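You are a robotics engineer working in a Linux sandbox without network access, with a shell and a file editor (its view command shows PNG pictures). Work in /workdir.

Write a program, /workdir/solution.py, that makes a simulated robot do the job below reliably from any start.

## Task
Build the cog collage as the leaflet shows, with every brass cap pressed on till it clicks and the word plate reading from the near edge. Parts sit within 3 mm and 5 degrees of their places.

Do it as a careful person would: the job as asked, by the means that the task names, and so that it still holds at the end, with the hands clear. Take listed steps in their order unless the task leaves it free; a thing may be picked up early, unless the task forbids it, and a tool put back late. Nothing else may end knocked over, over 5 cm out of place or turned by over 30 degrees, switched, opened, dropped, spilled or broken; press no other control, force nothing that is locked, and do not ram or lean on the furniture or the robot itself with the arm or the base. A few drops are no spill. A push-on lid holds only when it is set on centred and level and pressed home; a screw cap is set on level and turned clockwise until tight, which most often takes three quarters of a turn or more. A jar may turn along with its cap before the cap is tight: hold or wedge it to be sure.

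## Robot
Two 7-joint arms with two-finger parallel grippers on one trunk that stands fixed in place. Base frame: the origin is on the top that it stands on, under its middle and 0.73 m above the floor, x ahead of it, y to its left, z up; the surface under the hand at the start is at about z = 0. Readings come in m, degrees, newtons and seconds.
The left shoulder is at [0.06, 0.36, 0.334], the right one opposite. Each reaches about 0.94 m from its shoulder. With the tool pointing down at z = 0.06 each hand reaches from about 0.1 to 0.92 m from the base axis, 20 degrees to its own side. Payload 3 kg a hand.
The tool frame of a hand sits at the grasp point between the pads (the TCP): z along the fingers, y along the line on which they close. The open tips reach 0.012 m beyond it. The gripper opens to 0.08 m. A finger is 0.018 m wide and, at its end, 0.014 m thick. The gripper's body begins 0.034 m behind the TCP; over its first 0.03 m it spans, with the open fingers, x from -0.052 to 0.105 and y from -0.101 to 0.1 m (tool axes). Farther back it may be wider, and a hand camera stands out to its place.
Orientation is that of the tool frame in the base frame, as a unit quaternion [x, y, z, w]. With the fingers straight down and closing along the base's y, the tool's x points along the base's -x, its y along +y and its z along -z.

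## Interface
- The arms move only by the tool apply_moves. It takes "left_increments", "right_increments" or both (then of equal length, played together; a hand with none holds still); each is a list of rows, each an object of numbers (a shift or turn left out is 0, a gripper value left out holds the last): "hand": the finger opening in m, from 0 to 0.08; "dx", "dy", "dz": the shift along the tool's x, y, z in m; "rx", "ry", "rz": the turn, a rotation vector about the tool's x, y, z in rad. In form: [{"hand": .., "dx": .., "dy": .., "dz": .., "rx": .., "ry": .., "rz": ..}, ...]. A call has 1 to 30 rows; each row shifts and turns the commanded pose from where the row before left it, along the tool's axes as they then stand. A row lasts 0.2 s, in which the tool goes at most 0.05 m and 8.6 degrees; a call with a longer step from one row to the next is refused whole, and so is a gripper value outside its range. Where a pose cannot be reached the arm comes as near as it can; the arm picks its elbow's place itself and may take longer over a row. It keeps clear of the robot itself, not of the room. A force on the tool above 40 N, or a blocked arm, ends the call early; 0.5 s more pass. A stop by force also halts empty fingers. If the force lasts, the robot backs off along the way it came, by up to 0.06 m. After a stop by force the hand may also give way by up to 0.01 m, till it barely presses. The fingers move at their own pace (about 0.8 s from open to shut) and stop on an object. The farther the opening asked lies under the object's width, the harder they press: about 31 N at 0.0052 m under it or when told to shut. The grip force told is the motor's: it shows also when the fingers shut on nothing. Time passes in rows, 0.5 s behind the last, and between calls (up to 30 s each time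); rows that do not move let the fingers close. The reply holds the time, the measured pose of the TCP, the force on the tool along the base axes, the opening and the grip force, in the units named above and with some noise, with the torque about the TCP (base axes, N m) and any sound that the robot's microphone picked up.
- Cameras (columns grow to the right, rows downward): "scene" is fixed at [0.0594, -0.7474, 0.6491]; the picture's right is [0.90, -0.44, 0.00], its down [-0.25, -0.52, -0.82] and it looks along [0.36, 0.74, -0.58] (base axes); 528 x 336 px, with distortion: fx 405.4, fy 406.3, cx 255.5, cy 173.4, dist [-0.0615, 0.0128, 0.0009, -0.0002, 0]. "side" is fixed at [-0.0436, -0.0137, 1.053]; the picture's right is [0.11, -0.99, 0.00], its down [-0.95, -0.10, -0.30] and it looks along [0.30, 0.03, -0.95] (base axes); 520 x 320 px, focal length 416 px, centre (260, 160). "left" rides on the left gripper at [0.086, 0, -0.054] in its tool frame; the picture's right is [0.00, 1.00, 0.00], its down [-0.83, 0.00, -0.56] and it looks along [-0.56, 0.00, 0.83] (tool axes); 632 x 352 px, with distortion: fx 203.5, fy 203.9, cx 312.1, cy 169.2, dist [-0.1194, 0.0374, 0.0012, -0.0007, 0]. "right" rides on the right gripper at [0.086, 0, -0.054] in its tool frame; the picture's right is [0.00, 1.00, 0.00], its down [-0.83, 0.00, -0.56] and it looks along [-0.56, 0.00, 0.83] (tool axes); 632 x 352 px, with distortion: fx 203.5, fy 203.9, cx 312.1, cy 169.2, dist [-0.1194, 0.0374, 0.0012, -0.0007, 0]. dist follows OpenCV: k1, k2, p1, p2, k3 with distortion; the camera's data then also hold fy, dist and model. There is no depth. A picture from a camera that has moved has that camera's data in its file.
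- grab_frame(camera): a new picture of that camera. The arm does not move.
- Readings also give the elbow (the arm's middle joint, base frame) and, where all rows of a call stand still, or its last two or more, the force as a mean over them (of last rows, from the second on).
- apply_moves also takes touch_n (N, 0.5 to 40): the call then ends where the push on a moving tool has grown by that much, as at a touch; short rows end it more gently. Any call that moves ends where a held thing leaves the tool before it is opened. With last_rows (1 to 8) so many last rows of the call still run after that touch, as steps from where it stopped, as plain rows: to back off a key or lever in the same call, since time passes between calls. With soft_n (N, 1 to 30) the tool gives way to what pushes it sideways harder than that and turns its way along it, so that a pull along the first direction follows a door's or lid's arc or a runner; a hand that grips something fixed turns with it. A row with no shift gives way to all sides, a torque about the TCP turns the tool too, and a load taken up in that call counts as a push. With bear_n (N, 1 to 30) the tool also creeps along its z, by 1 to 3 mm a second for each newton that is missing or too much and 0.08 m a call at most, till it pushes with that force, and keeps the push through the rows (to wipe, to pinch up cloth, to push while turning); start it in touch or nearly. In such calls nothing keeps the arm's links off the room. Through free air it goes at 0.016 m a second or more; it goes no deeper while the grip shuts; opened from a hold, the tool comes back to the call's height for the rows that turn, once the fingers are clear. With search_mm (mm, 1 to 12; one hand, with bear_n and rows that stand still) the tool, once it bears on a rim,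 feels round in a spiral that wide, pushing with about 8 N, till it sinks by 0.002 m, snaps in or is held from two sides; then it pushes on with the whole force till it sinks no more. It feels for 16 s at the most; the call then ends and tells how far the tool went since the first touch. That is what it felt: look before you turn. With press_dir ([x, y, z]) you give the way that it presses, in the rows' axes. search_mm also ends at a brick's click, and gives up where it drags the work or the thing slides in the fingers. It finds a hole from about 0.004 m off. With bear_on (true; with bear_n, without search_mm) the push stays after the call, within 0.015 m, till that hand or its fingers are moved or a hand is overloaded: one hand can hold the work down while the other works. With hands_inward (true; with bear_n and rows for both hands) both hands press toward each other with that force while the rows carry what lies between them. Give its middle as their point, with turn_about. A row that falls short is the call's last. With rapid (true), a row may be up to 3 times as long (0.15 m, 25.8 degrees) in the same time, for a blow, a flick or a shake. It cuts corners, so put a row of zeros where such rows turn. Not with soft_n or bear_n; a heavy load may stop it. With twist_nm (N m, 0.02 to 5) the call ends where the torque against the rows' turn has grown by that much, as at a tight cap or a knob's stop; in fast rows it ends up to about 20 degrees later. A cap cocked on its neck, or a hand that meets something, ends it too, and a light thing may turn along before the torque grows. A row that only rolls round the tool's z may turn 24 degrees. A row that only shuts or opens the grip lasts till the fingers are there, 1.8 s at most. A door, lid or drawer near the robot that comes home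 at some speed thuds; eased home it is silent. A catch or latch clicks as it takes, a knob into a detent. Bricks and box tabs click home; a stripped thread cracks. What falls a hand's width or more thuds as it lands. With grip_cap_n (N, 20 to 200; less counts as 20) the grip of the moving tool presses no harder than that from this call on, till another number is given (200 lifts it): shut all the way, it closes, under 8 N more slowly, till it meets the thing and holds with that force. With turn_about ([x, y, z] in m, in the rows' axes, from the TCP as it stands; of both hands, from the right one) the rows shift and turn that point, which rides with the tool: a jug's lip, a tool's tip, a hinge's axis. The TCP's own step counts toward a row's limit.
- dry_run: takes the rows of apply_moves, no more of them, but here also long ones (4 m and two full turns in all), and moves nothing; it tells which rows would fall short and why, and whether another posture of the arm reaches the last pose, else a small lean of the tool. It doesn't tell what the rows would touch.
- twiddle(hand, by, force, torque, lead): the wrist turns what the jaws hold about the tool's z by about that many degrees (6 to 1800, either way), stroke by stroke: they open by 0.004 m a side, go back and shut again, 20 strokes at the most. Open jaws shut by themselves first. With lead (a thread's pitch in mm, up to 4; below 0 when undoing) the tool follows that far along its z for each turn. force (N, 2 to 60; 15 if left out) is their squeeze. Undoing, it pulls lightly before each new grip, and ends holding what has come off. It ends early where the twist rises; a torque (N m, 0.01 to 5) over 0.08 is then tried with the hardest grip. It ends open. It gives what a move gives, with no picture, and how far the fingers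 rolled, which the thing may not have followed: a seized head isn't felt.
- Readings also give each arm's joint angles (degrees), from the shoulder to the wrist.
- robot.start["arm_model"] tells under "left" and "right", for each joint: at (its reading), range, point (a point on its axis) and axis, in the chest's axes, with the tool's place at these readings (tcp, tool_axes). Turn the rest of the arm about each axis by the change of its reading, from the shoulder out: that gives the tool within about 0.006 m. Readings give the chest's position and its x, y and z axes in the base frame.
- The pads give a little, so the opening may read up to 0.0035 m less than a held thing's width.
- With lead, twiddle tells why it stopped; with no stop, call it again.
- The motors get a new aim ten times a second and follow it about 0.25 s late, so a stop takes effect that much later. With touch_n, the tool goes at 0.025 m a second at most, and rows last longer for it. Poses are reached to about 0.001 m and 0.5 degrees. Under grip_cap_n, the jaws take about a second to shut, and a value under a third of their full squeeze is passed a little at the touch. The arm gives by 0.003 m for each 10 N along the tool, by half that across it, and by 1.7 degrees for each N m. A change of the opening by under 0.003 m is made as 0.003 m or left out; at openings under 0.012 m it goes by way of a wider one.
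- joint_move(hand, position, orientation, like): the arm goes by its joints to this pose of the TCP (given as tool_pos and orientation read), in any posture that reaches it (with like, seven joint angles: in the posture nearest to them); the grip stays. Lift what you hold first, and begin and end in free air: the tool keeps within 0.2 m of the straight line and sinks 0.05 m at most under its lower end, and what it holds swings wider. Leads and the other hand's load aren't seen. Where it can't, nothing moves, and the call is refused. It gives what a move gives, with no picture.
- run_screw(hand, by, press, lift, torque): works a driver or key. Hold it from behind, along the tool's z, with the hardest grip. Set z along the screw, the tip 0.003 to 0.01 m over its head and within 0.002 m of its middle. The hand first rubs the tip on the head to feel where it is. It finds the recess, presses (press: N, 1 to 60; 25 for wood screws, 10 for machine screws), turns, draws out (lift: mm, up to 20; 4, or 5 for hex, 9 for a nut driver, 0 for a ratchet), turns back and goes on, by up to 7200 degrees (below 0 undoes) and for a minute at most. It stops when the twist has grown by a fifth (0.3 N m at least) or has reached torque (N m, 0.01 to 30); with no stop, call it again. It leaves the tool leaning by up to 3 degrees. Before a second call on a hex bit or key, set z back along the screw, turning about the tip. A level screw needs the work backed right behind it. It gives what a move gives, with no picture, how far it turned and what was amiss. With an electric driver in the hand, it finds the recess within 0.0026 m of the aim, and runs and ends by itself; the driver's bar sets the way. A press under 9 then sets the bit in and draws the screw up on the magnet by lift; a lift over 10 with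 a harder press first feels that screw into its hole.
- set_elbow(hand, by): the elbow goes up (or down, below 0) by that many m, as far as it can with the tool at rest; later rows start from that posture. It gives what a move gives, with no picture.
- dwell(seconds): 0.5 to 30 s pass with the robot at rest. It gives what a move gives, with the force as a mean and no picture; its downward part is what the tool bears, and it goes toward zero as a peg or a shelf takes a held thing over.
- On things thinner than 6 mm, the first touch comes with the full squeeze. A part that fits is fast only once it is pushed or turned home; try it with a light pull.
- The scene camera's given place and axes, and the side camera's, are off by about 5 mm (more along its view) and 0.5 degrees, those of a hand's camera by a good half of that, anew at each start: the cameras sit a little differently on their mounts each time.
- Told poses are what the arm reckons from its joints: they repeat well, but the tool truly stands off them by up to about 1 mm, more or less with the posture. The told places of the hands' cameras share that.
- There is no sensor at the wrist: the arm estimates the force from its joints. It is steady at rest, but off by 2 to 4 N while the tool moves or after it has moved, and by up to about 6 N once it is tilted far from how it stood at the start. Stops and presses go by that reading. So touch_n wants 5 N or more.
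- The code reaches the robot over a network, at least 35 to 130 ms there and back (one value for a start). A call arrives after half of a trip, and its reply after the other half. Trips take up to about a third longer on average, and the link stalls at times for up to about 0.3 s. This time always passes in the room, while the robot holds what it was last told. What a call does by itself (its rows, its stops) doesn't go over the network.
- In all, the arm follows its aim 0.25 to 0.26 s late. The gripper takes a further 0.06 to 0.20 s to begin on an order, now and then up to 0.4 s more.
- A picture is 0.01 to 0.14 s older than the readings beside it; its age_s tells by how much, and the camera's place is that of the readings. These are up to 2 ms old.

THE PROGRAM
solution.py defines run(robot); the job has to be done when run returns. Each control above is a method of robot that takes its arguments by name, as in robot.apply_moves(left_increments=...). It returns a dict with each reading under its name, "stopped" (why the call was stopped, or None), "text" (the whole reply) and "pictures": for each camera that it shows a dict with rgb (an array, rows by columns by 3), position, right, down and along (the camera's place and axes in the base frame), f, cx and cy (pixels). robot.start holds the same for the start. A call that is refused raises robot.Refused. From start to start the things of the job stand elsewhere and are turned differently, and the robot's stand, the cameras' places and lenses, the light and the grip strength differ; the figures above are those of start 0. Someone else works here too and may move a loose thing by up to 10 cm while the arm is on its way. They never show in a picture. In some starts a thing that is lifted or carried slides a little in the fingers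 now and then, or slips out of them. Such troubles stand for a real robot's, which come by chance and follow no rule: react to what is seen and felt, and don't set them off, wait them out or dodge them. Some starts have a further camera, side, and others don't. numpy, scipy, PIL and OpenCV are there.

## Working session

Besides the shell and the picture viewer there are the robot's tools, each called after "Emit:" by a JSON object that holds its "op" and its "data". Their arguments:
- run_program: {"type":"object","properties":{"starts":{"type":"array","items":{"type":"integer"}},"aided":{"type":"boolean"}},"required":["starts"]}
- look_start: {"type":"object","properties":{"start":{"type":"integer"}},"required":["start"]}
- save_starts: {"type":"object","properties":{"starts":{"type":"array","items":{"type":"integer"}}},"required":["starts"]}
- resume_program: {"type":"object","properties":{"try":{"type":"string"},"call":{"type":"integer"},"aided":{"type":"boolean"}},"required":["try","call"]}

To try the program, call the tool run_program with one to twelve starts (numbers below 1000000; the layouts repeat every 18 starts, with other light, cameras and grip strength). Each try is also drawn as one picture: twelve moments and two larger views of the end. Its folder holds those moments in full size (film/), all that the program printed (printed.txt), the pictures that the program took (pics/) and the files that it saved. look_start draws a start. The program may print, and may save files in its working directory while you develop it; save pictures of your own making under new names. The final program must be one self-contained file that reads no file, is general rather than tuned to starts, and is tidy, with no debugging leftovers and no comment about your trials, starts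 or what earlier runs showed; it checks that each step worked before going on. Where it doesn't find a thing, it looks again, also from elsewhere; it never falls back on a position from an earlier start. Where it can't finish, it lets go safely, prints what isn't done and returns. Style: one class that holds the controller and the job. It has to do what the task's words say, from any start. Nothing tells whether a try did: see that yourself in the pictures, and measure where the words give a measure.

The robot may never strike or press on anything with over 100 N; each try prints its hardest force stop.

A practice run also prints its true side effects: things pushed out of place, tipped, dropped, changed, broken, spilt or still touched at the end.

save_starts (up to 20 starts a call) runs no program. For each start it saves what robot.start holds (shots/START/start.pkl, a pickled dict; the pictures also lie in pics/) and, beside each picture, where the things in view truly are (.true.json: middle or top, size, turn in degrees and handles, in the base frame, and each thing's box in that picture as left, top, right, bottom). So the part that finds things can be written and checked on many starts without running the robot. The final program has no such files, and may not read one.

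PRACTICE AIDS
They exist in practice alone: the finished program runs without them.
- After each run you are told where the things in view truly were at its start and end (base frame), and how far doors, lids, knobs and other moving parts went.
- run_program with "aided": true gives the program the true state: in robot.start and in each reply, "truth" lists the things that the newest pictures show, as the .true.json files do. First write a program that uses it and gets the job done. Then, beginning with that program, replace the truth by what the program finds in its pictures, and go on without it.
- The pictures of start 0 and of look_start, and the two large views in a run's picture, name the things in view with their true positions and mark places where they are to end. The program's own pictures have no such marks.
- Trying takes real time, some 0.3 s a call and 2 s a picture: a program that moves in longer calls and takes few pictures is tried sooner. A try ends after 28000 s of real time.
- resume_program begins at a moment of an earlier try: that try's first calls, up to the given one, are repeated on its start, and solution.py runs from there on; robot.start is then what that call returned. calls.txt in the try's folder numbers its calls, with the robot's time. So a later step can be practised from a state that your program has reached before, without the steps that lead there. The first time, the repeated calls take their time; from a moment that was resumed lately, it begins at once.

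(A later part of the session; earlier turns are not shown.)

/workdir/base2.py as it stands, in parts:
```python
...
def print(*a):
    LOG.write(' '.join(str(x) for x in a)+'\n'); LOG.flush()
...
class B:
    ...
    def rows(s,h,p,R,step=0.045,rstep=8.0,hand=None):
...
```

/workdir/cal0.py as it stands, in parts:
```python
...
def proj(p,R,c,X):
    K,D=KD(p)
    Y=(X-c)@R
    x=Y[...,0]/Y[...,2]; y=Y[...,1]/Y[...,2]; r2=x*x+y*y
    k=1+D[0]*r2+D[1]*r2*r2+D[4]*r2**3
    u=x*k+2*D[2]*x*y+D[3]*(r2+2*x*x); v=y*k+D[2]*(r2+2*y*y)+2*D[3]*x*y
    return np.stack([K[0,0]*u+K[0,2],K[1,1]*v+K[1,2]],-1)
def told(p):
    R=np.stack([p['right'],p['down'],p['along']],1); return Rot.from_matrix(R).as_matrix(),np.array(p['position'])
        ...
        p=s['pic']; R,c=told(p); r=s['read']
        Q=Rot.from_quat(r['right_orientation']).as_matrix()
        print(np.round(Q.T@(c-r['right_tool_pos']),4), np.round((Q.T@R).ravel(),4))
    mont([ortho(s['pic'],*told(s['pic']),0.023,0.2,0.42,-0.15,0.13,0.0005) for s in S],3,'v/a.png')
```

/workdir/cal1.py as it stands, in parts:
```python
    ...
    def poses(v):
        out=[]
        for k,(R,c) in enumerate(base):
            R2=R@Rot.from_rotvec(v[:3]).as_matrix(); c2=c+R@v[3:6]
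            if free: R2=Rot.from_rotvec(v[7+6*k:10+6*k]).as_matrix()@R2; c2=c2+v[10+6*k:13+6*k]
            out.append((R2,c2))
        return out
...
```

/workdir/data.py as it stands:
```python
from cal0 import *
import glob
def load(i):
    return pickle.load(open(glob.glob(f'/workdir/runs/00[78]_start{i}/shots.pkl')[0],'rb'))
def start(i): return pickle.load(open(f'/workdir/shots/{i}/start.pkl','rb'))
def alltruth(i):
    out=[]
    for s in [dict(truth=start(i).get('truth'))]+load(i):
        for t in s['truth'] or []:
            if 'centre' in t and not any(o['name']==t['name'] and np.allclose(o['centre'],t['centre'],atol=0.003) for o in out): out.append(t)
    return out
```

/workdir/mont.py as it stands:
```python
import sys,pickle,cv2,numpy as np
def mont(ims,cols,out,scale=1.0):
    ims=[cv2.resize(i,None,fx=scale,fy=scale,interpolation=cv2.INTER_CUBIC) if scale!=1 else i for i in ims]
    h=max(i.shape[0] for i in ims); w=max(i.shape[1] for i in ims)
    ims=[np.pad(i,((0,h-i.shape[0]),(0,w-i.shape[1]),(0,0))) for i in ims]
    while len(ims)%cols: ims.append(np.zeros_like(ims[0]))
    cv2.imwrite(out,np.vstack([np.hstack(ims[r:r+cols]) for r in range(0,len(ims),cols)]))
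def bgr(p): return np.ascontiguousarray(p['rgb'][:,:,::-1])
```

```bash
cd /workdir; cat runs/009_start3/log.txt | cut -c1-150; cat > t1.py <<'E'
from data import *
S=pickle.load(open('runs/009_start3/shots.pkl','rb'))
ims=[]
for s in [S[0],S[2],S[4],S[5]]:
    p=s['pic']; R,c=told(p); r=s['read']; t=np.array(r['right_tool_pos']); Q=Rot.from_quat(r['right_orientation']).as_matrix()
    v=Q.T@(c-t); 
    a=np.arange(-0.13,0.13,0.0003); z=np.arange(-0.16,0.025,0.0003)
    if abs(v[1])>abs(v[0]): X=np.stack(np.broadcast_arrays(a[None,:],0,z[:,None]),-1)
    else: X=np.stack(np.broadcast_arrays(0,a[None,:],z[:,None]),-1)
    uv=proj(p,R,c,t+X@Q.T).astype(np.float32)
    im=cv2.remap(bgr(p),uv[...,0],uv[...,1],cv2.INTER_CUBIC)
    for k in range(-12,13,2):
        u=int((k*0.01+0.13)/0.0003); im[::6,u]=(0,0,255); cv2.putText(im,str(k*10),(u,12),0,0.4,(0,0,255))
    for k in range(-14,3,2):
        u=int((k*0.01+0.16)/0.0003); im[u,::6]=(0,0,255); cv2.putText(im,str(k*10),(2,u),0,0.4,(0,0,255))
    cv2.putText(im,str(np.round(v*1000)),(40,40),0,0.6,(255,0,0))
    ims.append(im)
mont(ims,2,'v/a.png')
E
python3 t1.py
```

```text
l go [500.  200.3 340. ] err [-0.1  0.1  0.5] rot 0.1  F [1.4, -0.7, -1.2] o 0.0799 t 1.4 
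r go [ 500.  -345.5  340. ] err [-0.1 -0.2 -0.7] rot 0.2  F [-0.2, 1.6, 1.1] o 0.0799 t 2.6 
l go [400. 400. 300.] err [-0.3  0.2  0. ] rot 0.4  F [1.3, 0.2, 0.2] o 0.0799 t 4.4 
l go [380.   37.1 241.1] err [ 0.7 -0.6 -2.8] rot 0.4  F [-0.2, -0.1, 0.2] o 0.0799 t 6.8 
r go [ 380. -120.  130.] err [-0.4  0.2 -0.7] rot 0.1  F [-0.2, 2.6, -0.4] o 0.0295 t 9.4 
r go [ 380. -120.  130.] err [0.6 0.1 0. ] rot 0.3  F [-0.1, 2.5, 0.5] o 0.0295 t 11.7 
r go [ 380. -120.  130.] err [-0.1 -0.3  0.1] rot 0.2  F [0.9, 1.0, -0.2] o 0.0295 t 14.1 
r go [ 380. -120.  130.] err [-0.1 -0.1 -0.1] rot 0.3  F [1.1, 1.6, -0.3] o 0.0295 t 16.4 
r go [ 380. -120.  130.] err [ 0.2 -0.2 -0.3] rot 0.3  F [0.4, 0.3, -1.4] o 0.0295 t 18.7 
r go [380. -60. 160.] err [-0.5  0.2  1. ] rot 0.3  F [1.3, 0.5, -1.3] o 0.0295 t 20.2 
r go [380. -60. 160.] err [-0.1  0.  -0.2] rot 0.4  F [0.4, 2.1, -1.3] o 0.0 t 22.1 
r go [380. -60. 160.] err [ 0.4  0.1 -0.2] rot 0.3  F [0.7, 2.3, 2.6] o 0.0149 t 24.0 
r go [380. -60. 160.] err [ 0.4  0.1 -0.3] rot 0.3  F [0.8, 2.3, 2.6] o 0.0301 t 26.0 
r go [380. -60. 160.] err [-1.  -0.2 -0.2] rot 0.4  F [0.1, 2.3, 0.6] o 0.05 t 27.9 
r go [380. -60. 160.] err [ 0.4 -0.2  0.2] rot 0.5  F [-0.9, 1.9, 2.7] o 0.0799 t 29.9 
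```

View /workdir/v/a.png

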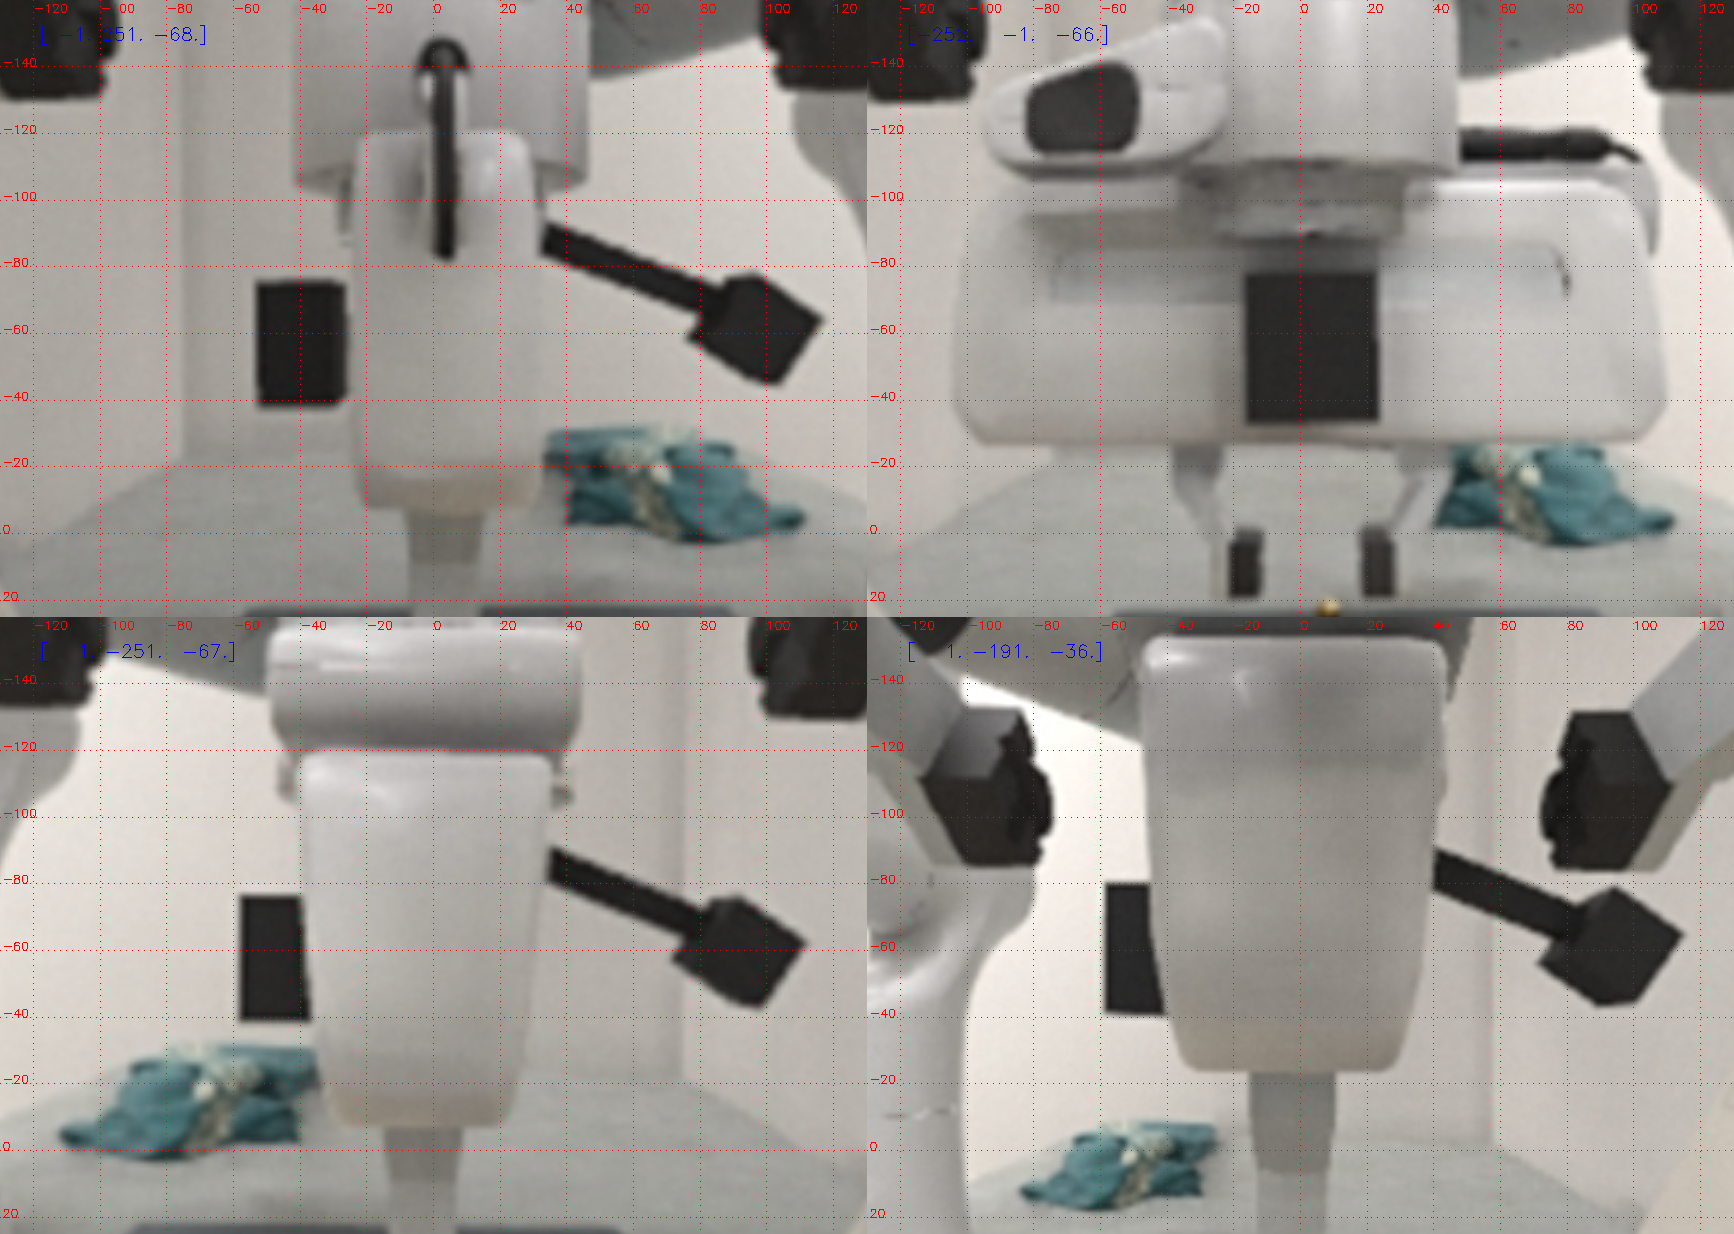

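```bash
cd /workdir; cat > t1.py <<'E'
from data import *
np.set_printoptions(suppress=True,linewidth=200,precision=2)
m=start(0)['arm_model']
for h in m: print(h,m[h]['range'],np.round(m[h]['axis'][6],2),m[h]['at'][6],m[h]['point'][:2])
BC={i:(0.31,-0.01) for i in range(18)}; BC[1]=(0.31,0.09); BC[2]=BC[11]=(0.31,-0.11); BC[8]=BC[14]=(0.26,0.04)
def samp(p,X):
    R,c=told(p); X=np.array(X); uv=proj(p,R,c,X); Y=(X-c)@R
    ok=(Y[:,2]>0.05)&(uv[:,0]>10)&(uv[:,0]<620)&(uv[:,1]>5)&(uv[:,1]<200)
    if ok.sum()<10: return None
    return np.median(np.log(p['rgb'][uv[ok,1].astype(int),uv[ok,0].astype(int)]+4.),0)
for i in [0,1,2,5,8,13]:
    S=load(i); bx,by=BC[i]
    mat=[(bx+x,by+y,0.011) for x in np.arange(-0.1,0.18,0.01) for y in np.arange(-0.38,0.38,0.01) if abs(y)>0.15 or x>0.11]
    tab=[(bx+x,by+y,0.0) for x in np.arange(-0.16,-0.125,0.01) for y in np.arange(-0.25,0.25,0.01)]
    for h in ('right','left'):
        M=np.array([samp(s['pic'],mat) for s in S if s['cam']==h])
        T=np.array([t for t in [samp(s['pic'],tab) for s in S if s['cam']==h] if t is not None])
        print(i,h,'mat G',np.exp(M[:,1]).round(),'rg',(M[:,0]-M[:,1]).mean().round(3),(M[:,0]-M[:,1]).std().round(3),'bg',(M[:,2]-M[:,1]).mean().round(3),(M[:,2]-M[:,1]).std().round(3),'table',np.exp(T[:,1]).mean().round(),(T[:,0]-T[:,1]).mean().round(3),(T[:,2]-T[:,1]).mean().round(3))
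E
python3 t1.py
```

```text
left [[-164.0, 164.0], [-99.0, 99.0], [-164.0, 164.0], [6.0, 174.0], [-164.0, 164.0], [-33.0, 179.0], [-209.0, 119.0]] [0. 0. 1.] 26.91 [[0.06, 0.36, 0.0], [0.06, 0.36, 0.0]]
right [[-164.0, 164.0], [-99.0, 99.0], [-164.0, 164.0], [6.0, 174.0], [-164.0, 164.0], [-33.0, 179.0], [-209.0, 119.0]] [-0. -0. -1.] 11.67 [[0.06, -0.36, 0.0], [0.06, -0.36, 0.0]]
0 right mat G [126. 118.  95. 119. 113. 117. 129. 118. 103.] rg -0.008 0.01 bg 0.003 0.009 table 161.0 0.029 -0.053
0 left mat G [112. 118. 123. 115. 120. 130. 126. 115.] rg -0.061 0.014 bg 0.031 0.009 table 143.0 -0.017 -0.03
1 right mat G [120. 122. 106. 114. 102. 101. 128. 106. 102.] rg -0.04 0.016 bg 0.035 0.005 table 156.0 -0.002 -0.03
1 left mat G [113. 105. 116.  91.  96. 102. 108.  98.] rg -0.065 0.011 bg 0.055 0.009 table 131.0 -0.014 -0.016
2 right mat G [102.  94.  82. 109. 102.  98. 118. 118.  87.] rg 0.003 0.004 bg 0.004 0.013 table 136.0 0.04 -0.052
2 left mat G [105. 105. 115. 119.  96. 126. 113. 102.] rg 0.063 0.005 bg -0.023 0.007 table 106.0 0.112 -0.096
5 right mat G [122. 126. 110. 129. 113. 116. 136. 133. 110.] rg -0.041 0.01 bg 0.055 0.009 table 173.0 -0.001 0.0
5 left mat G [139. 139. 151. 123. 145. 161. 132. 138.] rg -0.033 0.005 bg 0.073 0.006 table 167.0 0.006 0.013
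8 right mat G [104. 104.  88.  92.  87.  95. 119. 107.  97.] rg -0.041 0.01 bg 0.039 0.011 table 128.0 -0.008 -0.028
8 left mat G [123. 123. 107.  88.  98. 109. 106.  92.] rg -0.073 0.008 bg 0.062 0.005 table 126.0 -0.029 -0.003
13 right mat G [112. 100.  86.  99. 109.  99. 115. 108.  85.] rg 0.006 0.012 bg 0.019 0.008 table 149.0 0.041 -0.035
13 left mat G [119. 114. 125. 113. 114. 125. 114. 111.] rg -0.025 0.005 bg 0.036 0.003 table 137.0 0.02 -0.029
```

```bash
cd /workdir; cat >> data.py <<'E'
BC={i:(0.31,-0.01) for i in range(18)}; BC[1]=(0.31,0.09); BC[2]=BC[11]=(0.31,-0.11); BC[8]=BC[14]=(0.26,0.04)
E
cat > t1.py <<'E'
from data import *
import collections
np.set_printoptions(suppress=True,linewidth=200,precision=2)
def samp(p,X,n=1):
    R,c=told(p); X=np.array(X); uv=proj(p,R,c,X); Y=(X-c)@R
    ok=(Y[:,2]>0.05)&(uv[:,0]>60)&(uv[:,0]<570)&(uv[:,1]>5)&(uv[:,1]<200)&(np.hypot(Y[:,0],Y[:,1])<1.3*Y[:,2])
    if ok.sum()<n: return None
    return np.log(p['rgb'][(uv[ok,1]+.5).astype(int),(uv[ok,0]+.5).astype(int)]+8.)
D=collections.defaultdict(list)
a=np.linspace(0,6.28,24); ring=np.stack([np.cos(a),np.sin(a),0*a],1)
for i in range(18):
    S=load(i); bx,by=BC[i]; T=alltruth(i)
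    mat=[(bx+x,by+y,0.011) for x in np.arange(-0.1,0.18,0.01) for y in np.arange(-0.38,0.38,0.01) if abs(y)>0.15 or x>0.11]
    for s in S:
        p=s['pic']; m=samp(p,mat,30)
        if m is None: continue
        D['mat'].append(m-np.median(m,0)); m=np.median(m,0)
        b=samp(p,[(bx+x,by+y,0.023) for x in np.arange(-0.08,0.08,0.005) for y in np.arange(-0.12,0.12,0.005)])
        if b is not None: D['board'].append(b-m)
        for t in T:
            c=np.array(t['centre']); n=t['name']
            if t.get('tilt',0)>3 or np.linalg.norm(c-p['position'])>0.33: continue
            if n.endswith('cog'): X=c+ring*(t['size'][0]/2-0.0065)+[0,0,-0.003]
            elif 'spacer' in n: X=c+ring*0.0055+[0,0,t['size'][2]/2]; n='spacer'
            elif 'cap' in n: X=c+ring*0.003
            elif 'plate' in n: X=c+ring*0.006
            else: continue
            v=samp(p,X)
            if v is not None: D[n].append(v-m)
for k,v in D.items():
    v=np.vstack(v); lum=np.log(np.exp(v).mean(1)); rg=v[:,0]-v[:,1]; bg=v[:,2]-v[:,1]
    q=lambda x:np.percentile(x,[3,15,50,85,97])
    print('%-16s'%k,'lum',q(lum),'rg',q(rg),'bg',q(bg))
pickle.dump({k:np.vstack(v) for k,v in D.items()},open('col.pkl','wb'))
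im=np.full((800,1200,3),255,np.uint8)
col={'mat':(128,128,128),'board':(255,0,255),'brown cog':(20,60,130),'black cog':(0,0,0),'blue cog':(255,0,0),'teal cog':(160,160,0),'gold cog':(0,200,255),'red cog':(0,0,255),'spacer':(0,180,0),'brass post cap':(0,120,255),'black word plate':(200,200,200)}
for k in col:
    v=np.vstack(D[k]); v=v[np.random.permutation(len(v))[:2500]]
    for r,g,b in v: cv2.circle(im,(int(450+(r-g)*400),int(250-(b-g)*400)),1,col[k],-1)
cv2.imwrite('v/a.png',im)
E
python3 t1.py
```

```text
mat              lum [-0.8  -0.19 -0.    0.09  0.22] rg [-0.05 -0.02 -0.    0.02  0.35] bg [-0.31 -0.02  0.    0.02  0.03]
board            lum [-0.21  0.07  0.27  0.43  0.55] rg [0.06 0.13 0.16 0.23 0.31] bg [-0.44 -0.35 -0.27 -0.22 -0.13]
red cog          lum [-1.07 -0.72 -0.44 -0.31 -0.24] rg [0.29 0.63 0.82 0.96 1.04] bg [-0.17 -0.14 -0.1  -0.05 -0.01]
brown cog        lum [-1.55 -0.61 -0.43 -0.29 -0.22] rg [0.17 0.39 0.47 0.52 0.55] bg [-0.44 -0.4  -0.33 -0.24 -0.08]
teal cog         lum [-1.67 -0.65 -0.1   0.07  0.19] rg [-0.6  -0.5  -0.38 -0.25  0.02] bg [-0.14 -0.11 -0.09 -0.06  0.02]
spacer           lum [-0.85 -0.26  0.17  0.34  0.47] rg [0.01 0.11 0.19 0.22 0.29] bg [-0.51 -0.36 -0.29 -0.16 -0.01]
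brass post cap   lum [-0.67 -0.33  0.    0.32  0.51] rg [0.08 0.19 0.25 0.29 0.31] bg [-0.88 -0.81 -0.69 -0.51 -0.26]
black word plate lum [-1.32 -0.68 -0.25  0.13  0.36] rg [0.07 0.1  0.13 0.16 0.22] bg [-0.31 -0.25 -0.2  -0.13 -0.03]
black cog        lum [-1.58 -0.83 -0.62 -0.47 -0.35] rg [0.01 0.04 0.07 0.1  0.13] bg [-0.09 -0.06 -0.03 -0.01  0.03]
blue cog         lum [-0.58 -0.27 -0.13  0.    0.07] rg [-0.44 -0.35 -0.27 -0.2  -0.17] bg [0.18 0.21 0.28 0.34 0.38]
gold cog         lum [-0.72 -0.23  0.    0.29  0.58] rg [0.04 0.24 0.29 0.32 0.35] bg [-0.91 -0.84 -0.77 -0.64 -0.33]
```

View /workdir/v/a.png

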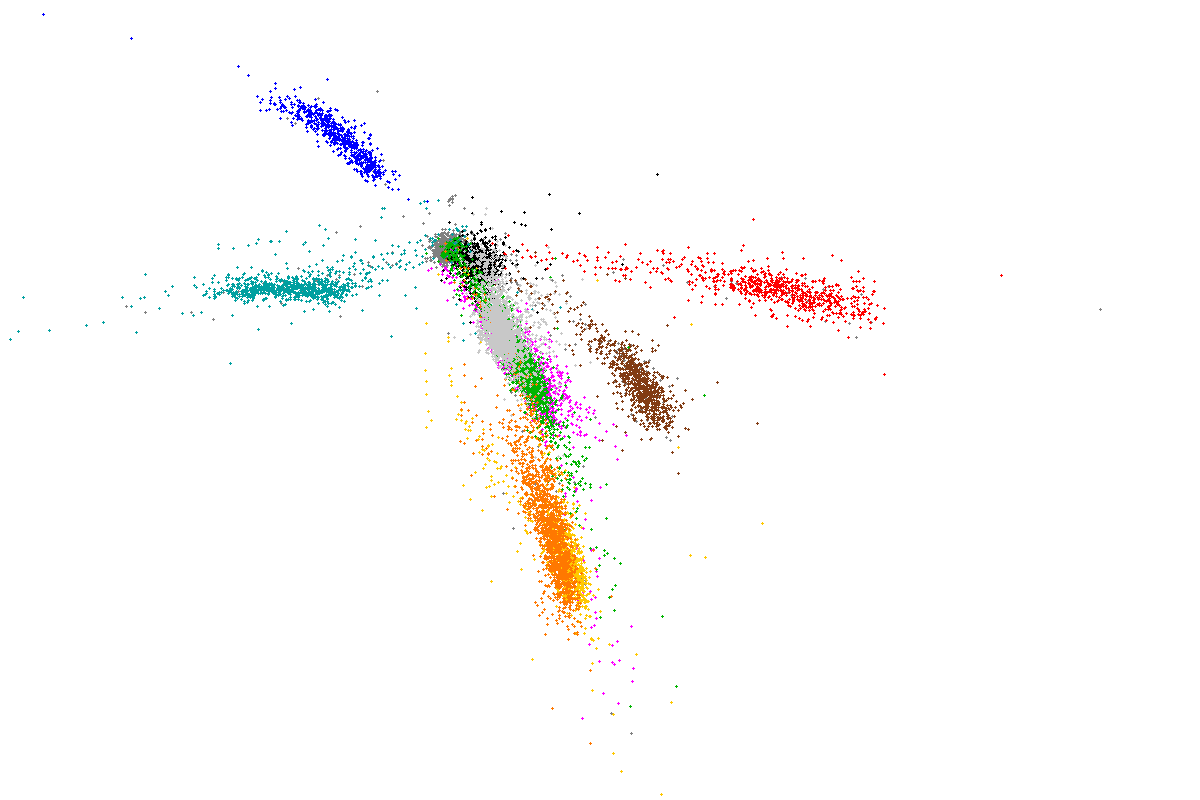

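```bash
cd /workdir; mkdir -p src; cat > src/a_head.py <<'E'
"""Builds the cog collage: finds each part with the hand cameras and fits it on its post."""
import warnings
from types import SimpleNamespace as Record

import cv2
import numpy as np
from scipy.optimize import least_squares
from scipy.spatial.transform import Rotation

MM = 0.001
UP = np.array([0.0, 0.0, 1.0])
SIDE = {"left": 1, "right": -1}

# The board as the leaflet draws it, in mm from the middle of its top: x away from the near
# edge, y to the left.  Posts and pins are given as (x, y, height).
BOARD_SIZE = np.array([170, 240, 12]) * MM
POSTS = {name: np.array(place) * MM for name, place in {
    "brown": (22, 72, 22), "teal": (44, 14, 32), "red": (-2, 18, 42), "black": (30, -38, 22),
    "gold": (48, -84, 32), "blue": (-16, -84, 22),
    "left pin": (-58, 59, 10), "right pin": (-58, -15, 10)}.items()}
E
cat > src/b_geom.py <<'E'


def unit(vector):
    return vector / np.linalg.norm(vector, axis=-1, keepdims=True)


def ramp(value, low, high):
    return np.clip((value - low) / (high - low), 0.0, 1.0)


def wrap(degrees, period=360.0):
    return (degrees + period / 2) % period - period / 2


def turn(axes, *degrees):
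    """Rotation matrices from Euler angles, which may be arrays."""
    angles = np.stack(np.broadcast_arrays(*degrees), -1)
    flat = Rotation.from_euler(axes, angles.reshape(-1, len(degrees)), degrees=True).as_matrix()
    return flat.reshape(angles.shape[:-1] + (3, 3))


def pose(position, axes):
    """4 x 4 poses from positions and rotation matrices, broadcast against each other."""
    position, axes = np.asarray(position, float), np.asarray(axes, float)
    out = np.zeros(np.broadcast_shapes(position.shape[:-1], axes.shape[:-2]) + (4, 4))
    out[..., :3, :3], out[..., :3, 3], out[..., 3, 3] = axes, position, 1.0
    return out


def shifted(poses, offset):
    return pose(poses[..., :3, 3] + offset, poses[..., :3, :3])


def carry(poses, points):
    """The points, given in the frame of each pose, in the frame that holds the poses."""
    return points @ np.swapaxes(poses[..., :3, :3], -1, -2) + poses[..., None, :3, 3]


def grid(xs, ys, z=0.0):
    return np.stack(np.broadcast_arrays(xs[:, None], ys[None, :], z), -1)


def blur(image, sigma):
    """Gaussian blur that skips missing pixels."""
    known = np.isfinite(image).astype(np.float32)
    total = cv2.GaussianBlur(np.nan_to_num(image).astype(np.float32), (0, 0), sigma)
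    return total / np.maximum(cv2.GaussianBlur(known, (0, 0), sigma), 1e-3)


def read(image, columns, rows):
    """Interpolated values of an image; NaN outside it."""
    return cv2.remap(image, columns.astype(np.float32), rows.astype(np.float32),
                     cv2.INTER_LINEAR, borderValue=(np.nan,) * 4)


def project(view, points):
    local = (points - view.camera[:3, 3]) @ view.camera[:3, :3]
    depth = np.maximum(local[..., 2], 0.3 * np.linalg.norm(local, axis=-1))
    x, y = local[..., 0] / depth, local[..., 1] / depth
    k1, k2, p1, p2, k3 = view.distortion
    r2 = x * x + y * y
    radial = 1 + r2 * (k1 + r2 * (k2 + r2 * k3))
    column = x * radial + 2 * p1 * x * y + p2 * (r2 + 2 * x * x)
    row = y * radial + 2 * p2 * x * y + p1 * (r2 + 2 * y * y)
    return np.stack([column, row], -1) * view.focal + view.centre


def sample(view, points):
    """Log colours of a view where the points appear in it; NaN where they are hidden."""
    pixels = project(view, points)
    return read(view.colour, pixels[..., 0], pixels[..., 1])


def on_level(eye, points, level):
    """Where the lines of sight through the points meet a level plane."""
    sight = points - eye
    return eye + sight * (level - eye[2]) / np.minimum(sight[..., 2:], -1e-6)


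def climb(score, start, spread, rounds, samples=120):
    """Maximises score(candidates, progress) by sampling round the best candidates so far."""
    random = np.random.default_rng(0)
    mean, shape = np.array(start, float), np.diag(np.square(spread))
    for step in range(rounds):
        trial = random.multivariate_normal(mean, shape, samples)
        best = trial[np.argsort(-score(trial, step / (rounds - 1)))[:samples // 8]]
        shape = 0.3 * shape + 0.7 * (best - mean).T @ (best - mean) / len(best)
        mean = best.mean(0)
    return mean
E
cat > t2.py <<'E'
exec(open('src/a_head.py').read()+open('src/b_geom.py').read())
import data,pickle,time,sys
from mont import mont
np.set_printoptions(suppress=True,linewidth=200,precision=2)
warnings.simplefilter('ignore')
CAM=np.array([0.086,0,-0.054]); Rc=np.array([[0,-0.8268,-0.5625],[1,0,0],[0,-0.5625,0.8268]])
def mkview(s):
    p=s['pic']; h=s['cam']; r=s['read']
    R=Rotation.from_matrix(np.stack([p['right'],p['down'],p['along']],1)).as_matrix()
    told=pose(np.array(r[h+'_tool_pos'])+R@Rc.T@CAM,R)
    v=Record(hand=h,told=told,camera=told,colour=np.log(p['rgb'].astype(np.float32)+8),focal=np.array([p['f'],p['fy']]),centre=np.array([p['cx'],p['cy']]),distortion=p['dist'],tag=s['tag'])
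    tool=pose(r[h+'_tool_pos'],R@Rc.T); w=r[h+'_opening']/2
    m=np.zeros(v.colour.shape[:2],np.uint8); m[-50:]=1
    for sg in (1,-1):
        P=np.array([(x,sg*(w+y),z) for z,ys in ((0.015,(-0.003,0.016)),(-0.008,(-0.003,0.02)),(-0.036,(0.003,0.03))) for y in ys for x in (-0.013,0.013)])
        cv2.fillConvexPoly(m,cv2.convexHull(project(v,carry(tool,P)).astype(np.int32)),1)
    v.colour[m>0]=np.nan
    return v
def mosaic(views,points,f):
    tot=0;W=0
    for v in views:
        val=f(v); sight=points-v.camera[:3,3]
        w=np.isfinite(val)*(sight[...,2]**2/(sight**2).sum(-1)**2)**2
        tot=tot+np.nan_to_num(val)*w; W=W+w
    return tot/W
def find_board(views):
    G=grid(np.arange(0.1,0.6,2*MM),np.arange(-0.45,0.45,2*MM),0.02)
    def warm(v):
        c=sample(v,G); d=c[...,0]-c[...,2]; return d-np.nanpercentile(d,25)
    m=(blur(mosaic(views,G,warm),1.5)>0.2).astype(np.uint8)
    m=cv2.morphologyEx(cv2.morphologyEx(m,cv2.MORPH_OPEN,np.ones((9,9))),cv2.MORPH_CLOSE,np.ones((3,3)))
    n,lab,st,_=cv2.connectedComponentsWithStats(m)
    k=1+st[1:,4].argmax()
    (x,y),size,a=cv2.minAreaRect(G[lab==k][:,:2].astype(np.float32))
    return pose([x,y,0.02],turn('z',wrap(a,90))),size
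def calibrate(views,board):
    step=0.5*MM; mount=np.zeros(6); level=board[2,3]
    xs,ys=[np.arange(-s/2+4*MM,s/2-4*MM,step) for s in BOARD_SIZE[:2]]
    spots=grid(np.arange(20,len(ys)-20,18),np.arange(20,len(xs)-20,18))[...,:2].reshape(-1,2).astype(np.float32)
    for it in range(3):
        board=pose([*board[:2,3],level],board[:3,:3]); G=carry(board,grid(xs,ys))
        sheets=[]
        for v in views:
            g=sample(v,G)[...,1:].mean(-1)
            sheets.append(np.clip(128+300*np.nan_to_num(blur(g,1.5)-blur(g,10)+0*g),0,255).astype(np.uint8))
        ref=np.median(sheets,0).astype(np.uint8) if it else sheets[0]
        rays=[];good=[]
        for v,sh in zip(views,sheets):
            found=cv2.calcOpticalFlowPyrLK(ref,sh,spots,None,winSize=(25,25),maxLevel=2)[0]
            like=[np.corrcoef(cv2.getRectSubPix(ref,(25,25),a.tolist()).ravel(),cv2.getRectSubPix(sh,(25,25),b.tolist()).ravel())[0,1] for a,b in zip(spots,found)]
            P=carry(board,np.c_[xs[0]+found[:,1]*step,ys[0]+found[:,0]*step,np.zeros(len(found))])
            rays.append(carry(np.linalg.inv(v.camera),P)); good.append(np.array(like)>0.9)
        good=np.array(good); good&=good.sum(0)>=3
        def cams(x): return [v.told@pose(x[:3],Rotation.from_rotvec(x[3:6]).as_matrix()) for v in views]
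        def res(x):
            C=cams(x); X=np.array([on_level(c[:3,3],carry(c,r),x[6]) for c,r in zip(C,rays)])[...,:2]
            m=(X*good[...,None]).sum(0)/np.maximum(good.sum(0),1)[:,None]
            return (X-m)[good].ravel()/np.mean([c[2,3]-x[6] for c in C])/0.002
        r=least_squares(res,np.r_[mount,level],loss='soft_l1',x_scale=MM)
        mount,level=r.x[:6],r.x[6]
        for v,c in zip(views,cams(r.x)): v.camera=c
    return pose([*board[:2,3],level],board[:3,:3]),mount,good.sum(1),np.median(abs(r.fun))*0.002*150*1.48
def bare(views,board):
    xs,ys=[np.arange(-s/2-15*MM,s/2+15*MM,0.5*MM) for s in BOARD_SIZE[:2]]
    G=carry(board,grid(xs,ys)); L=np.array([sample(v,G) for v in views])
    L-=np.nanmedian(L-np.nanmedian(L,0),(1,2),keepdims=True)
    for it in range(2):
        M=np.nanmedian(L,0)
        for l in L:
            d=l-M; l-=blur(np.where(abs(d).max(-1,keepdims=True)<0.25,d,np.nan),16)
    return xs,ys,np.nanmedian(L,0),L
def posts(views,board):
    xs,ys,M,L=bare(views,board)
    D=[blur(np.clip((M-l)[...,2],0,0.5),2.0) for l in L]
    inv=np.linalg.inv(board)
    def ev(P):
        s=0
        for v,d in zip(views,D):
            q=on_level(carry(inv,v.camera[None,:3,3])[0],P,0)
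            s=s+np.nan_to_num(read(d,(q[...,1]-ys[0])/(0.5*MM),(q[...,0]-xs[0])/(0.5*MM)))
        return s.mean(-1)/len(views)
    shaft=np.array([[x,y,z] for x,y,h in POSTS.values() for z in np.arange(4*MM,h-2*MM,2*MM)])
    mv=lambda t:pose(t*[1,1,0],turn('z',t[...,2]))
    t=climb(lambda t,_:ev(carry(mv(t),shaft)),[0,0,0],[3*MM,3*MM,0.7],14,400)
    each=[]
    for x,y,h in POSTS.values():
        sh=np.array([[x,y,z] for z in np.arange(4*MM,h-2*MM,1*MM)])
        u=climb(lambda u,_:ev(carry(mv(t),sh)+np.c_[u,0*u[:,0]][:,None]),[0,0],[MM,MM],8); each.append(u)
    return board@mv(t),t,ev(carry(mv(t),shaft)[None])[0],np.array(each),M
if __name__=='__main__':
  E=[];out={}
  for i in range(18):
    V=[mkview(s) for s in data.load(i)]
    b,size=find_board([v for v in V if v.tag=='survey'])
    print(i,'rough',b[:2,3]*1000,np.degrees(np.arctan2(b[1,0],b[0,0])).round(2),np.array(size)*1000)
    for h in SIDE:
        W=[v for v in V if v.hand==h and v.tag=='board']; t0=time.time()
        b2,mount,n,e=calibrate(W,b); b3,t,s,each,M=posts(W,b2); E.append(each)
        out[i,h]=(mount,b3)
        print('   ',h[0],mount[:3]*1000,np.degrees(mount[3:]),n.min(),'e%.2f'%e,b3[:3,3]*1000,'%.2f s%.2f dev%.2f t%.1f'%(np.degrees(np.arctan2(b3[1,0],b3[0,0])),s,abs(each).max()*1000,time.time()-t0))
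  print(np.median(E,0).T*1000,np.std(E,0).T*1000)
  pickle.dump(out,open('cal.pkl','wb'))
E
timeout 560 python3 t2.py
```

```text
0 rough [309.02 -11.97] -0.49 [273.51 188.18]
    l [ 0.19 -3.66 -0.65] [-0.33  0.18 -0.13] 264 e0.14 [310.88  -9.48  22.79] 0.38 s0.41 dev1.18 t3.4
    r [ 2.83 -0.14  7.24] [-0.3   0.01  0.48] 265 e0.16 [310.41  -9.94  22.64] -0.49 s0.40 dev1.43 t4.0
1 rough [309.    89.02] 0.49 [184.22 267.52]
    l [2.29 2.44 0.12] [-0.06  0.13 -0.23] 203 e0.18 [310.91  89.51  23.35] -0.20 s0.41 dev0.63 t4.2
    r [ 0.53 -0.18  2.93] [-0.06  0.35 -0.19] 195 e0.14 [309.56  88.74  23.18] 0.17 s0.41 dev2.21 t4.5
2 rough [ 310.01 -112.  ] -0.49 [273.48 186.21]
    l [ 2.11 -1.76 -1.65] [ 0.17 -0.45  0.33] 160 e0.13 [ 309.43 -109.1    22.35] -0.56 s0.33 dev2.72 t4.7
    r [ 2.1  -0.66  0.48] [-0.42  0.35 -0.15] 163 e0.16 [ 310.36 -111.07   23.16] 0.18 s0.36 dev1.43 t4.6
3 rough [308. -11.] 0.0 [188. 270.]
    l [1.88 3.53 1.67] [-0.17  0.14  0.55] 280 e0.14 [310.49 -10.2   22.97] -0.19 s0.39 dev1.16 t4.6
    r [1.15 0.86 6.5 ] [-0.1   0.18 -0.  ] 276 e0.16 [310.51  -9.97  23.49] -0.26 s0.40 dev1.71 t4.0
4 rough [309.  -9.] 0.0 [182. 270.]
    l [-1.68 -1.33 -7.02] [-0.52  0.07  0.34] 280 e0.15 [310.88  -9.95  23.01] -0.20 s0.40 dev2.87 t3.1
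    r [-0.9   1.82 -6.17] [-0.18 -0.19 -0.1 ] 279 e0.14 [310.36 -10.12  22.79] 0.08 s0.40 dev0.97 t4.0
5 rough [311. -12.] 0.0 [186. 268.]
    l [ 0.89 -4.46  4.51] [-0.17  0.05  0.35] 268 e0.18 [310.94 -10.76  22.5 ] -0.39 s0.41 dev1.12 t3.3
    r [-2.74  0.45 -3.31] [-0.25  0.43 -0.46] 263 e0.13 [310.77 -10.39  23.32] 0.33 s0.41 dev1.25 t4.1
6 rough [309.01 -10.99] -0.49 [268.9  188.22]
    l [ 0.74 -2.46  5.4 ] [-0.07  0.18 -0.36] 269 e0.14 [311.4  -10.12  22.76] 0.10 s0.41 dev0.78 t3.4
    r [-0.5   0.42  1.34] [-0.    0.03 -0.18] 277 e0.16 [310.14 -10.03  22.86] -0.12 s0.40 dev1.13 t3.1
7 rough [310. -10.] 0.0 [184. 268.]
    l [ 0.49 -1.46 -1.02] [-0.09 -0.01 -0.1 ] 271 e0.19 [310.72 -10.13  23.63] -0.22 s0.40 dev2.17 t3.9
    r [-0.59  1.26 -0.82] [-0.16  0.14 -0.34] 273 e0.16 [310.67  -9.51  22.72] 0.16 s0.41 dev1.13 t3.8
8 rough [264.  37.] 0.0 [184. 274.]
    l [ 0.9  -1.84 -4.28] [-0.05 -0.07 -0.14] 235 e0.14 [259.78  39.98  22.93] 0.01 s0.42 dev1.40 t3.5
    r [ 1.46  1.29 -1.42] [-0.15  0.54  0.19] 232 e0.16 [260.34  39.64  22.64] -0.19 s0.41 dev1.99 t3.8
9 rough [310.03 -12.98] -0.48 [271.44 186.21]
    l [ 2.35 -2.88  3.04] [ 0.02 -0.03 -0.29] 250 e0.22 [310.85  -9.8   22.67] 0.55 s0.41 dev1.92 t4.1
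    r [ 2.19  1.43 -2.43] [-0.64  0.04 -0.08] 268 e0.15 [310.57  -9.43  23.46] 0.14 s0.41 dev1.29 t3.8
10 rough [310.  -8.] 0.0 [264. 188.]
    l [ 2.62 -0.03  1.04] [-0.1  -0.    0.29] 256 e0.13 [311.01 -10.45  23.3 ] -0.17 s0.40 dev0.98 t4.0
    r [-3.08 -3.46  5.75] [0.13 0.18 0.05] 245 e0.17 [310.18 -10.21  22.97] 0.19 s0.42 dev1.02 t4.9
11 rough [ 311.01 -109.64] 0.48 [184.23 270.21]
    l [-0.69  2.6  -0.17] [ 0.06  0.23 -0.02] 150 e0.15 [ 310.66 -110.72   22.56] -0.30 s0.36 dev1.12 t4.2
    r [-0.77 -2.05  1.85] [-0.17 -0.06  0.03] 168 e0.16 [ 311.02 -110.29   23.26] 0.25 s0.35 dev1.62 t4.4
12 rough [310.97  -9.99] -0.47 [269.48 184.21]
    l [ 0.25 -1.87 -6.94] [0.12 0.21 0.32] 271 e0.12 [311.04 -10.11  22.91] 0.11 s0.40 dev1.89 t3.6
    r [-0.29  1.11  0.68] [ 0.01 -0.11  0.15] 275 e0.13 [311.12  -9.24  22.71] -0.13 s0.41 dev0.77 t4.3
13 rough [310.    -9.36] 0.49 [186.23 272.25]
    l [0.55 1.71 1.95] [-0.18  0.24 -0.24] 262 e0.14 [311.03  -9.88  22.55] 0.25 s0.40 dev0.95 t4.5
    r [ 0.19 -1.66  1.57] [0.27 0.27 0.06] 271 e0.13 [310.85  -9.4   22.44] 0.01 s0.42 dev1.58 t4.0
14 rough [260. -11.] 0.0 [270. 188.]
    l [-1.8  -1.53  2.38] [-0.36  0.22 -0.01] 228 e0.14 [260.26  -9.97  22.37] 0.16 s0.42 dev1.46 t4.0
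    r [ 1.97  1.84 -0.84] [ 0.12  0.06 -0.28] 241 e0.16 [260.38 -10.46  23.22] -0.00 s0.41 dev1.89 t4.0
15 rough [310.  -9.] 0.49 [186.21 267.52]
    l [0.94 1.73 1.93] [-0.09 -0.05  0.18] 272 e0.16 [311.17  -9.88  23.12] -0.21 s0.39 dev0.90 t3.7
    r [-1.03 -2.38  3.77] [-0.05  0.05 -0.14] 274 e0.14 [310.34  -9.74  22.4 ] 0.18 s0.42 dev1.62 t2.9
16 rough [312. -12.] 0.0 [268. 184.]
    l [ 2.84 -5.51  1.17] [-0.03 -0.46  0.65] 261 e0.15 [310.06  -9.25  23.07] -0.59 s0.41 dev1.77 t3.2
    r [-1.55  2.63 -3.89] [-0.06  0.52 -0.44] 268 e0.15 [310.68  -9.88  22.78] 0.14 s0.41 dev0.97 t3.1
17 rough [306.99  -9.  ] -0.49 [271.46 188.2 ]
    l [-1.02  2.24 -3.94] [-0.1   0.14 -0.32] 286 e0.13 [310.46 -10.22  23.13] 0.15 s0.40 dev0.77 t3.7
    r [-2.63  1.81  7.46] [-0.22 -0.06  0.29] 265 e0.18 [310.41 -10.08  22.74] -0.19 s0.39 dev1.62 t3.7
[[-0.14 -0.17  0.57  0.09 -0.55 -0.01 -0.15 -0.2 ]
 [ 0.18  0.13 -0.12 -0.15  0.2  -0.18 -0.73  0.02]] [[0.82 0.33 0.42 0.29 0.44 0.43 0.53 0.64]
 [0.79 0.45 0.46 0.46 0.73 0.68 0.7  0.59]]
```

```bash
cd /workdir; cat > t3.py <<'E'
from t2 import *
from scipy.optimize import minimize
cal=pickle.load(open('cal.pkl','rb'))
shaft=np.array([[x,y,z] for x,y,h in POSTS.values() for z in np.arange(3*MM,h-2*MM,1*MM)])
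mv=lambda t:pose(t*[1,1,0],turn('z',t[...,2]))
import collections
R=collections.defaultdict(list); EE=collections.defaultdict(list); ims=[]
for i in range(18):
    V=[mkview(s) for s in data.load(i)]
    for h in SIDE:
        W=[v for v in V if v.hand==h and v.tag=='board']; m,board=cal[i,h]
        for v in W: v.camera=v.told@pose(m[:3],Rotation.from_rotvec(m[3:]).as_matrix())
        board=pose(board[:3,3],np.eye(3))
        xs,ys,M,L=bare(W,board); inv=np.linalg.inv(board)
        yel=lambda l:(l[...,0]+l[...,1])/2-l[...,2]
        var={'blue2':[blur(np.clip((M-l)[...,2],0,0.5),2.0) for l in L],'blue4':[blur(np.clip((M-l)[...,2],0,0.5),4.0) for l in L],
             'yel3':[blur(ramp(yel(l)-yel(M),0.05,0.4),3.0) for l in L],
             'yelabs':[blur(ramp(yel(l)-np.nanmedian(yel(M)),0.15,0.45),3.0) for l in L],
             'mix':[blur(np.maximum(ramp(yel(l)-yel(M),0.05,0.35),ramp((M-l)[...,2],0.1,0.5)),3.5) for l in L]}
        if (i,h)==(2,'left') or (i,h)==(9,'left'):
            for k in (0,2): ims+=[np.clip(np.exp(np.nan_to_num(L[k])),0,255).astype(np.uint8)[...,::-1]]+[cv2.cvtColor((np.nan_to_num(var[n][k])*g).astype(np.uint8),cv2.COLOR_GRAY2BGR) for n,g in (('blue2',500),('yel3',250))]
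        for name,D in var.items():
            def ev(P):
                s=0
                for v,d in zip(W,D):
                    q=on_level(carry(inv,v.camera[None,:3,3])[0],P,0)
                    s=s+np.nan_to_num(read(d,(q[...,1]-ys[0])/(0.5*MM),(q[...,0]-xs[0])/(0.5*MM)))
                return s.mean(-1)/len(W)
            t=climb(lambda t,_:ev(carry(mv(t),shaft)),[0,0,0],[1*MM,1*MM,0.5],14,200)
            R[name].append([*((board[:2,3]+t[:2])*1000+25)%50-25,t[2]])
            each=[]
            for x,y,hh in POSTS.values():
                sh=np.array([[x,y,z] for z in np.arange(3*MM,hh-2*MM,1*MM)])
                each.append(climb(lambda u,_:ev(carry(mv(t),sh)+np.c_[u,0*u[:,0]][:,None]),[0,0],[MM,MM],10))
            EE[name].append(each)
for n in R:
    print(n,np.mean(R[n],0),np.std(R[n],0)); print(np.median(EE[n],0).T*1000,np.std(EE[n],0).T.mean(0)*1000)
mont(ims,3,'v/a.png',0.8)
E
timeout 560 python3 t3.py
```

```text
blue2 [ 10.55 -10.08  -0.01] [0.43 0.47 0.26]
[[-0.05 -0.17  0.58  0.09 -0.51 -0.05 -0.21 -0.36]
 [ 0.25  0.08 -0.12 -0.12  0.19 -0.18 -0.67  0.08]] [0.77 0.37 0.45 0.3  0.56 0.55 0.56 0.58]
blue4 [10.21 -9.96  0.04] [0.4  0.43 0.25]
[[-0.03 -0.07  0.17  0.09 -0.17 -0.05 -0.05 -0.07]
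 [ 0.   -0.08  0.11 -0.07  0.1  -0.14 -0.28 -0.07]] [0.4  0.26 0.22 0.19 0.44 0.44 0.46 0.47]
yel3 [10.2  -9.9   0.02] [0.39 0.45 0.26]
[[-0.11 -0.12  0.3   0.09 -0.19 -0.05 -0.1  -0.12]
 [-0.03 -0.08  0.13 -0.05  0.05 -0.16 -0.26 -0.05]] [0.41 0.24 0.24 0.2  0.42 0.41 0.44 0.46]
yelabs [10.02 -9.86  0.06] [0.38 0.45 0.27]
[[-0.16 -0.11  0.04  0.1  -0.18  0.03  0.38  0.38]
 [-0.18 -0.09  0.1   0.11  0.09  0.24 -0.37  0.  ]] [0.33 0.22 0.17 0.17 0.36 0.36 0.57 0.38]
mix [10.21 -9.92  0.02] [0.39 0.44 0.26]
[[-0.09 -0.11  0.25  0.1  -0.14 -0.06 -0.12 -0.14]
 [-0.01 -0.07  0.16 -0.04  0.05 -0.15 -0.29 -0.05]] [0.41 0.24 0.24 0.2  0.43 0.42 0.43 0.45]
```

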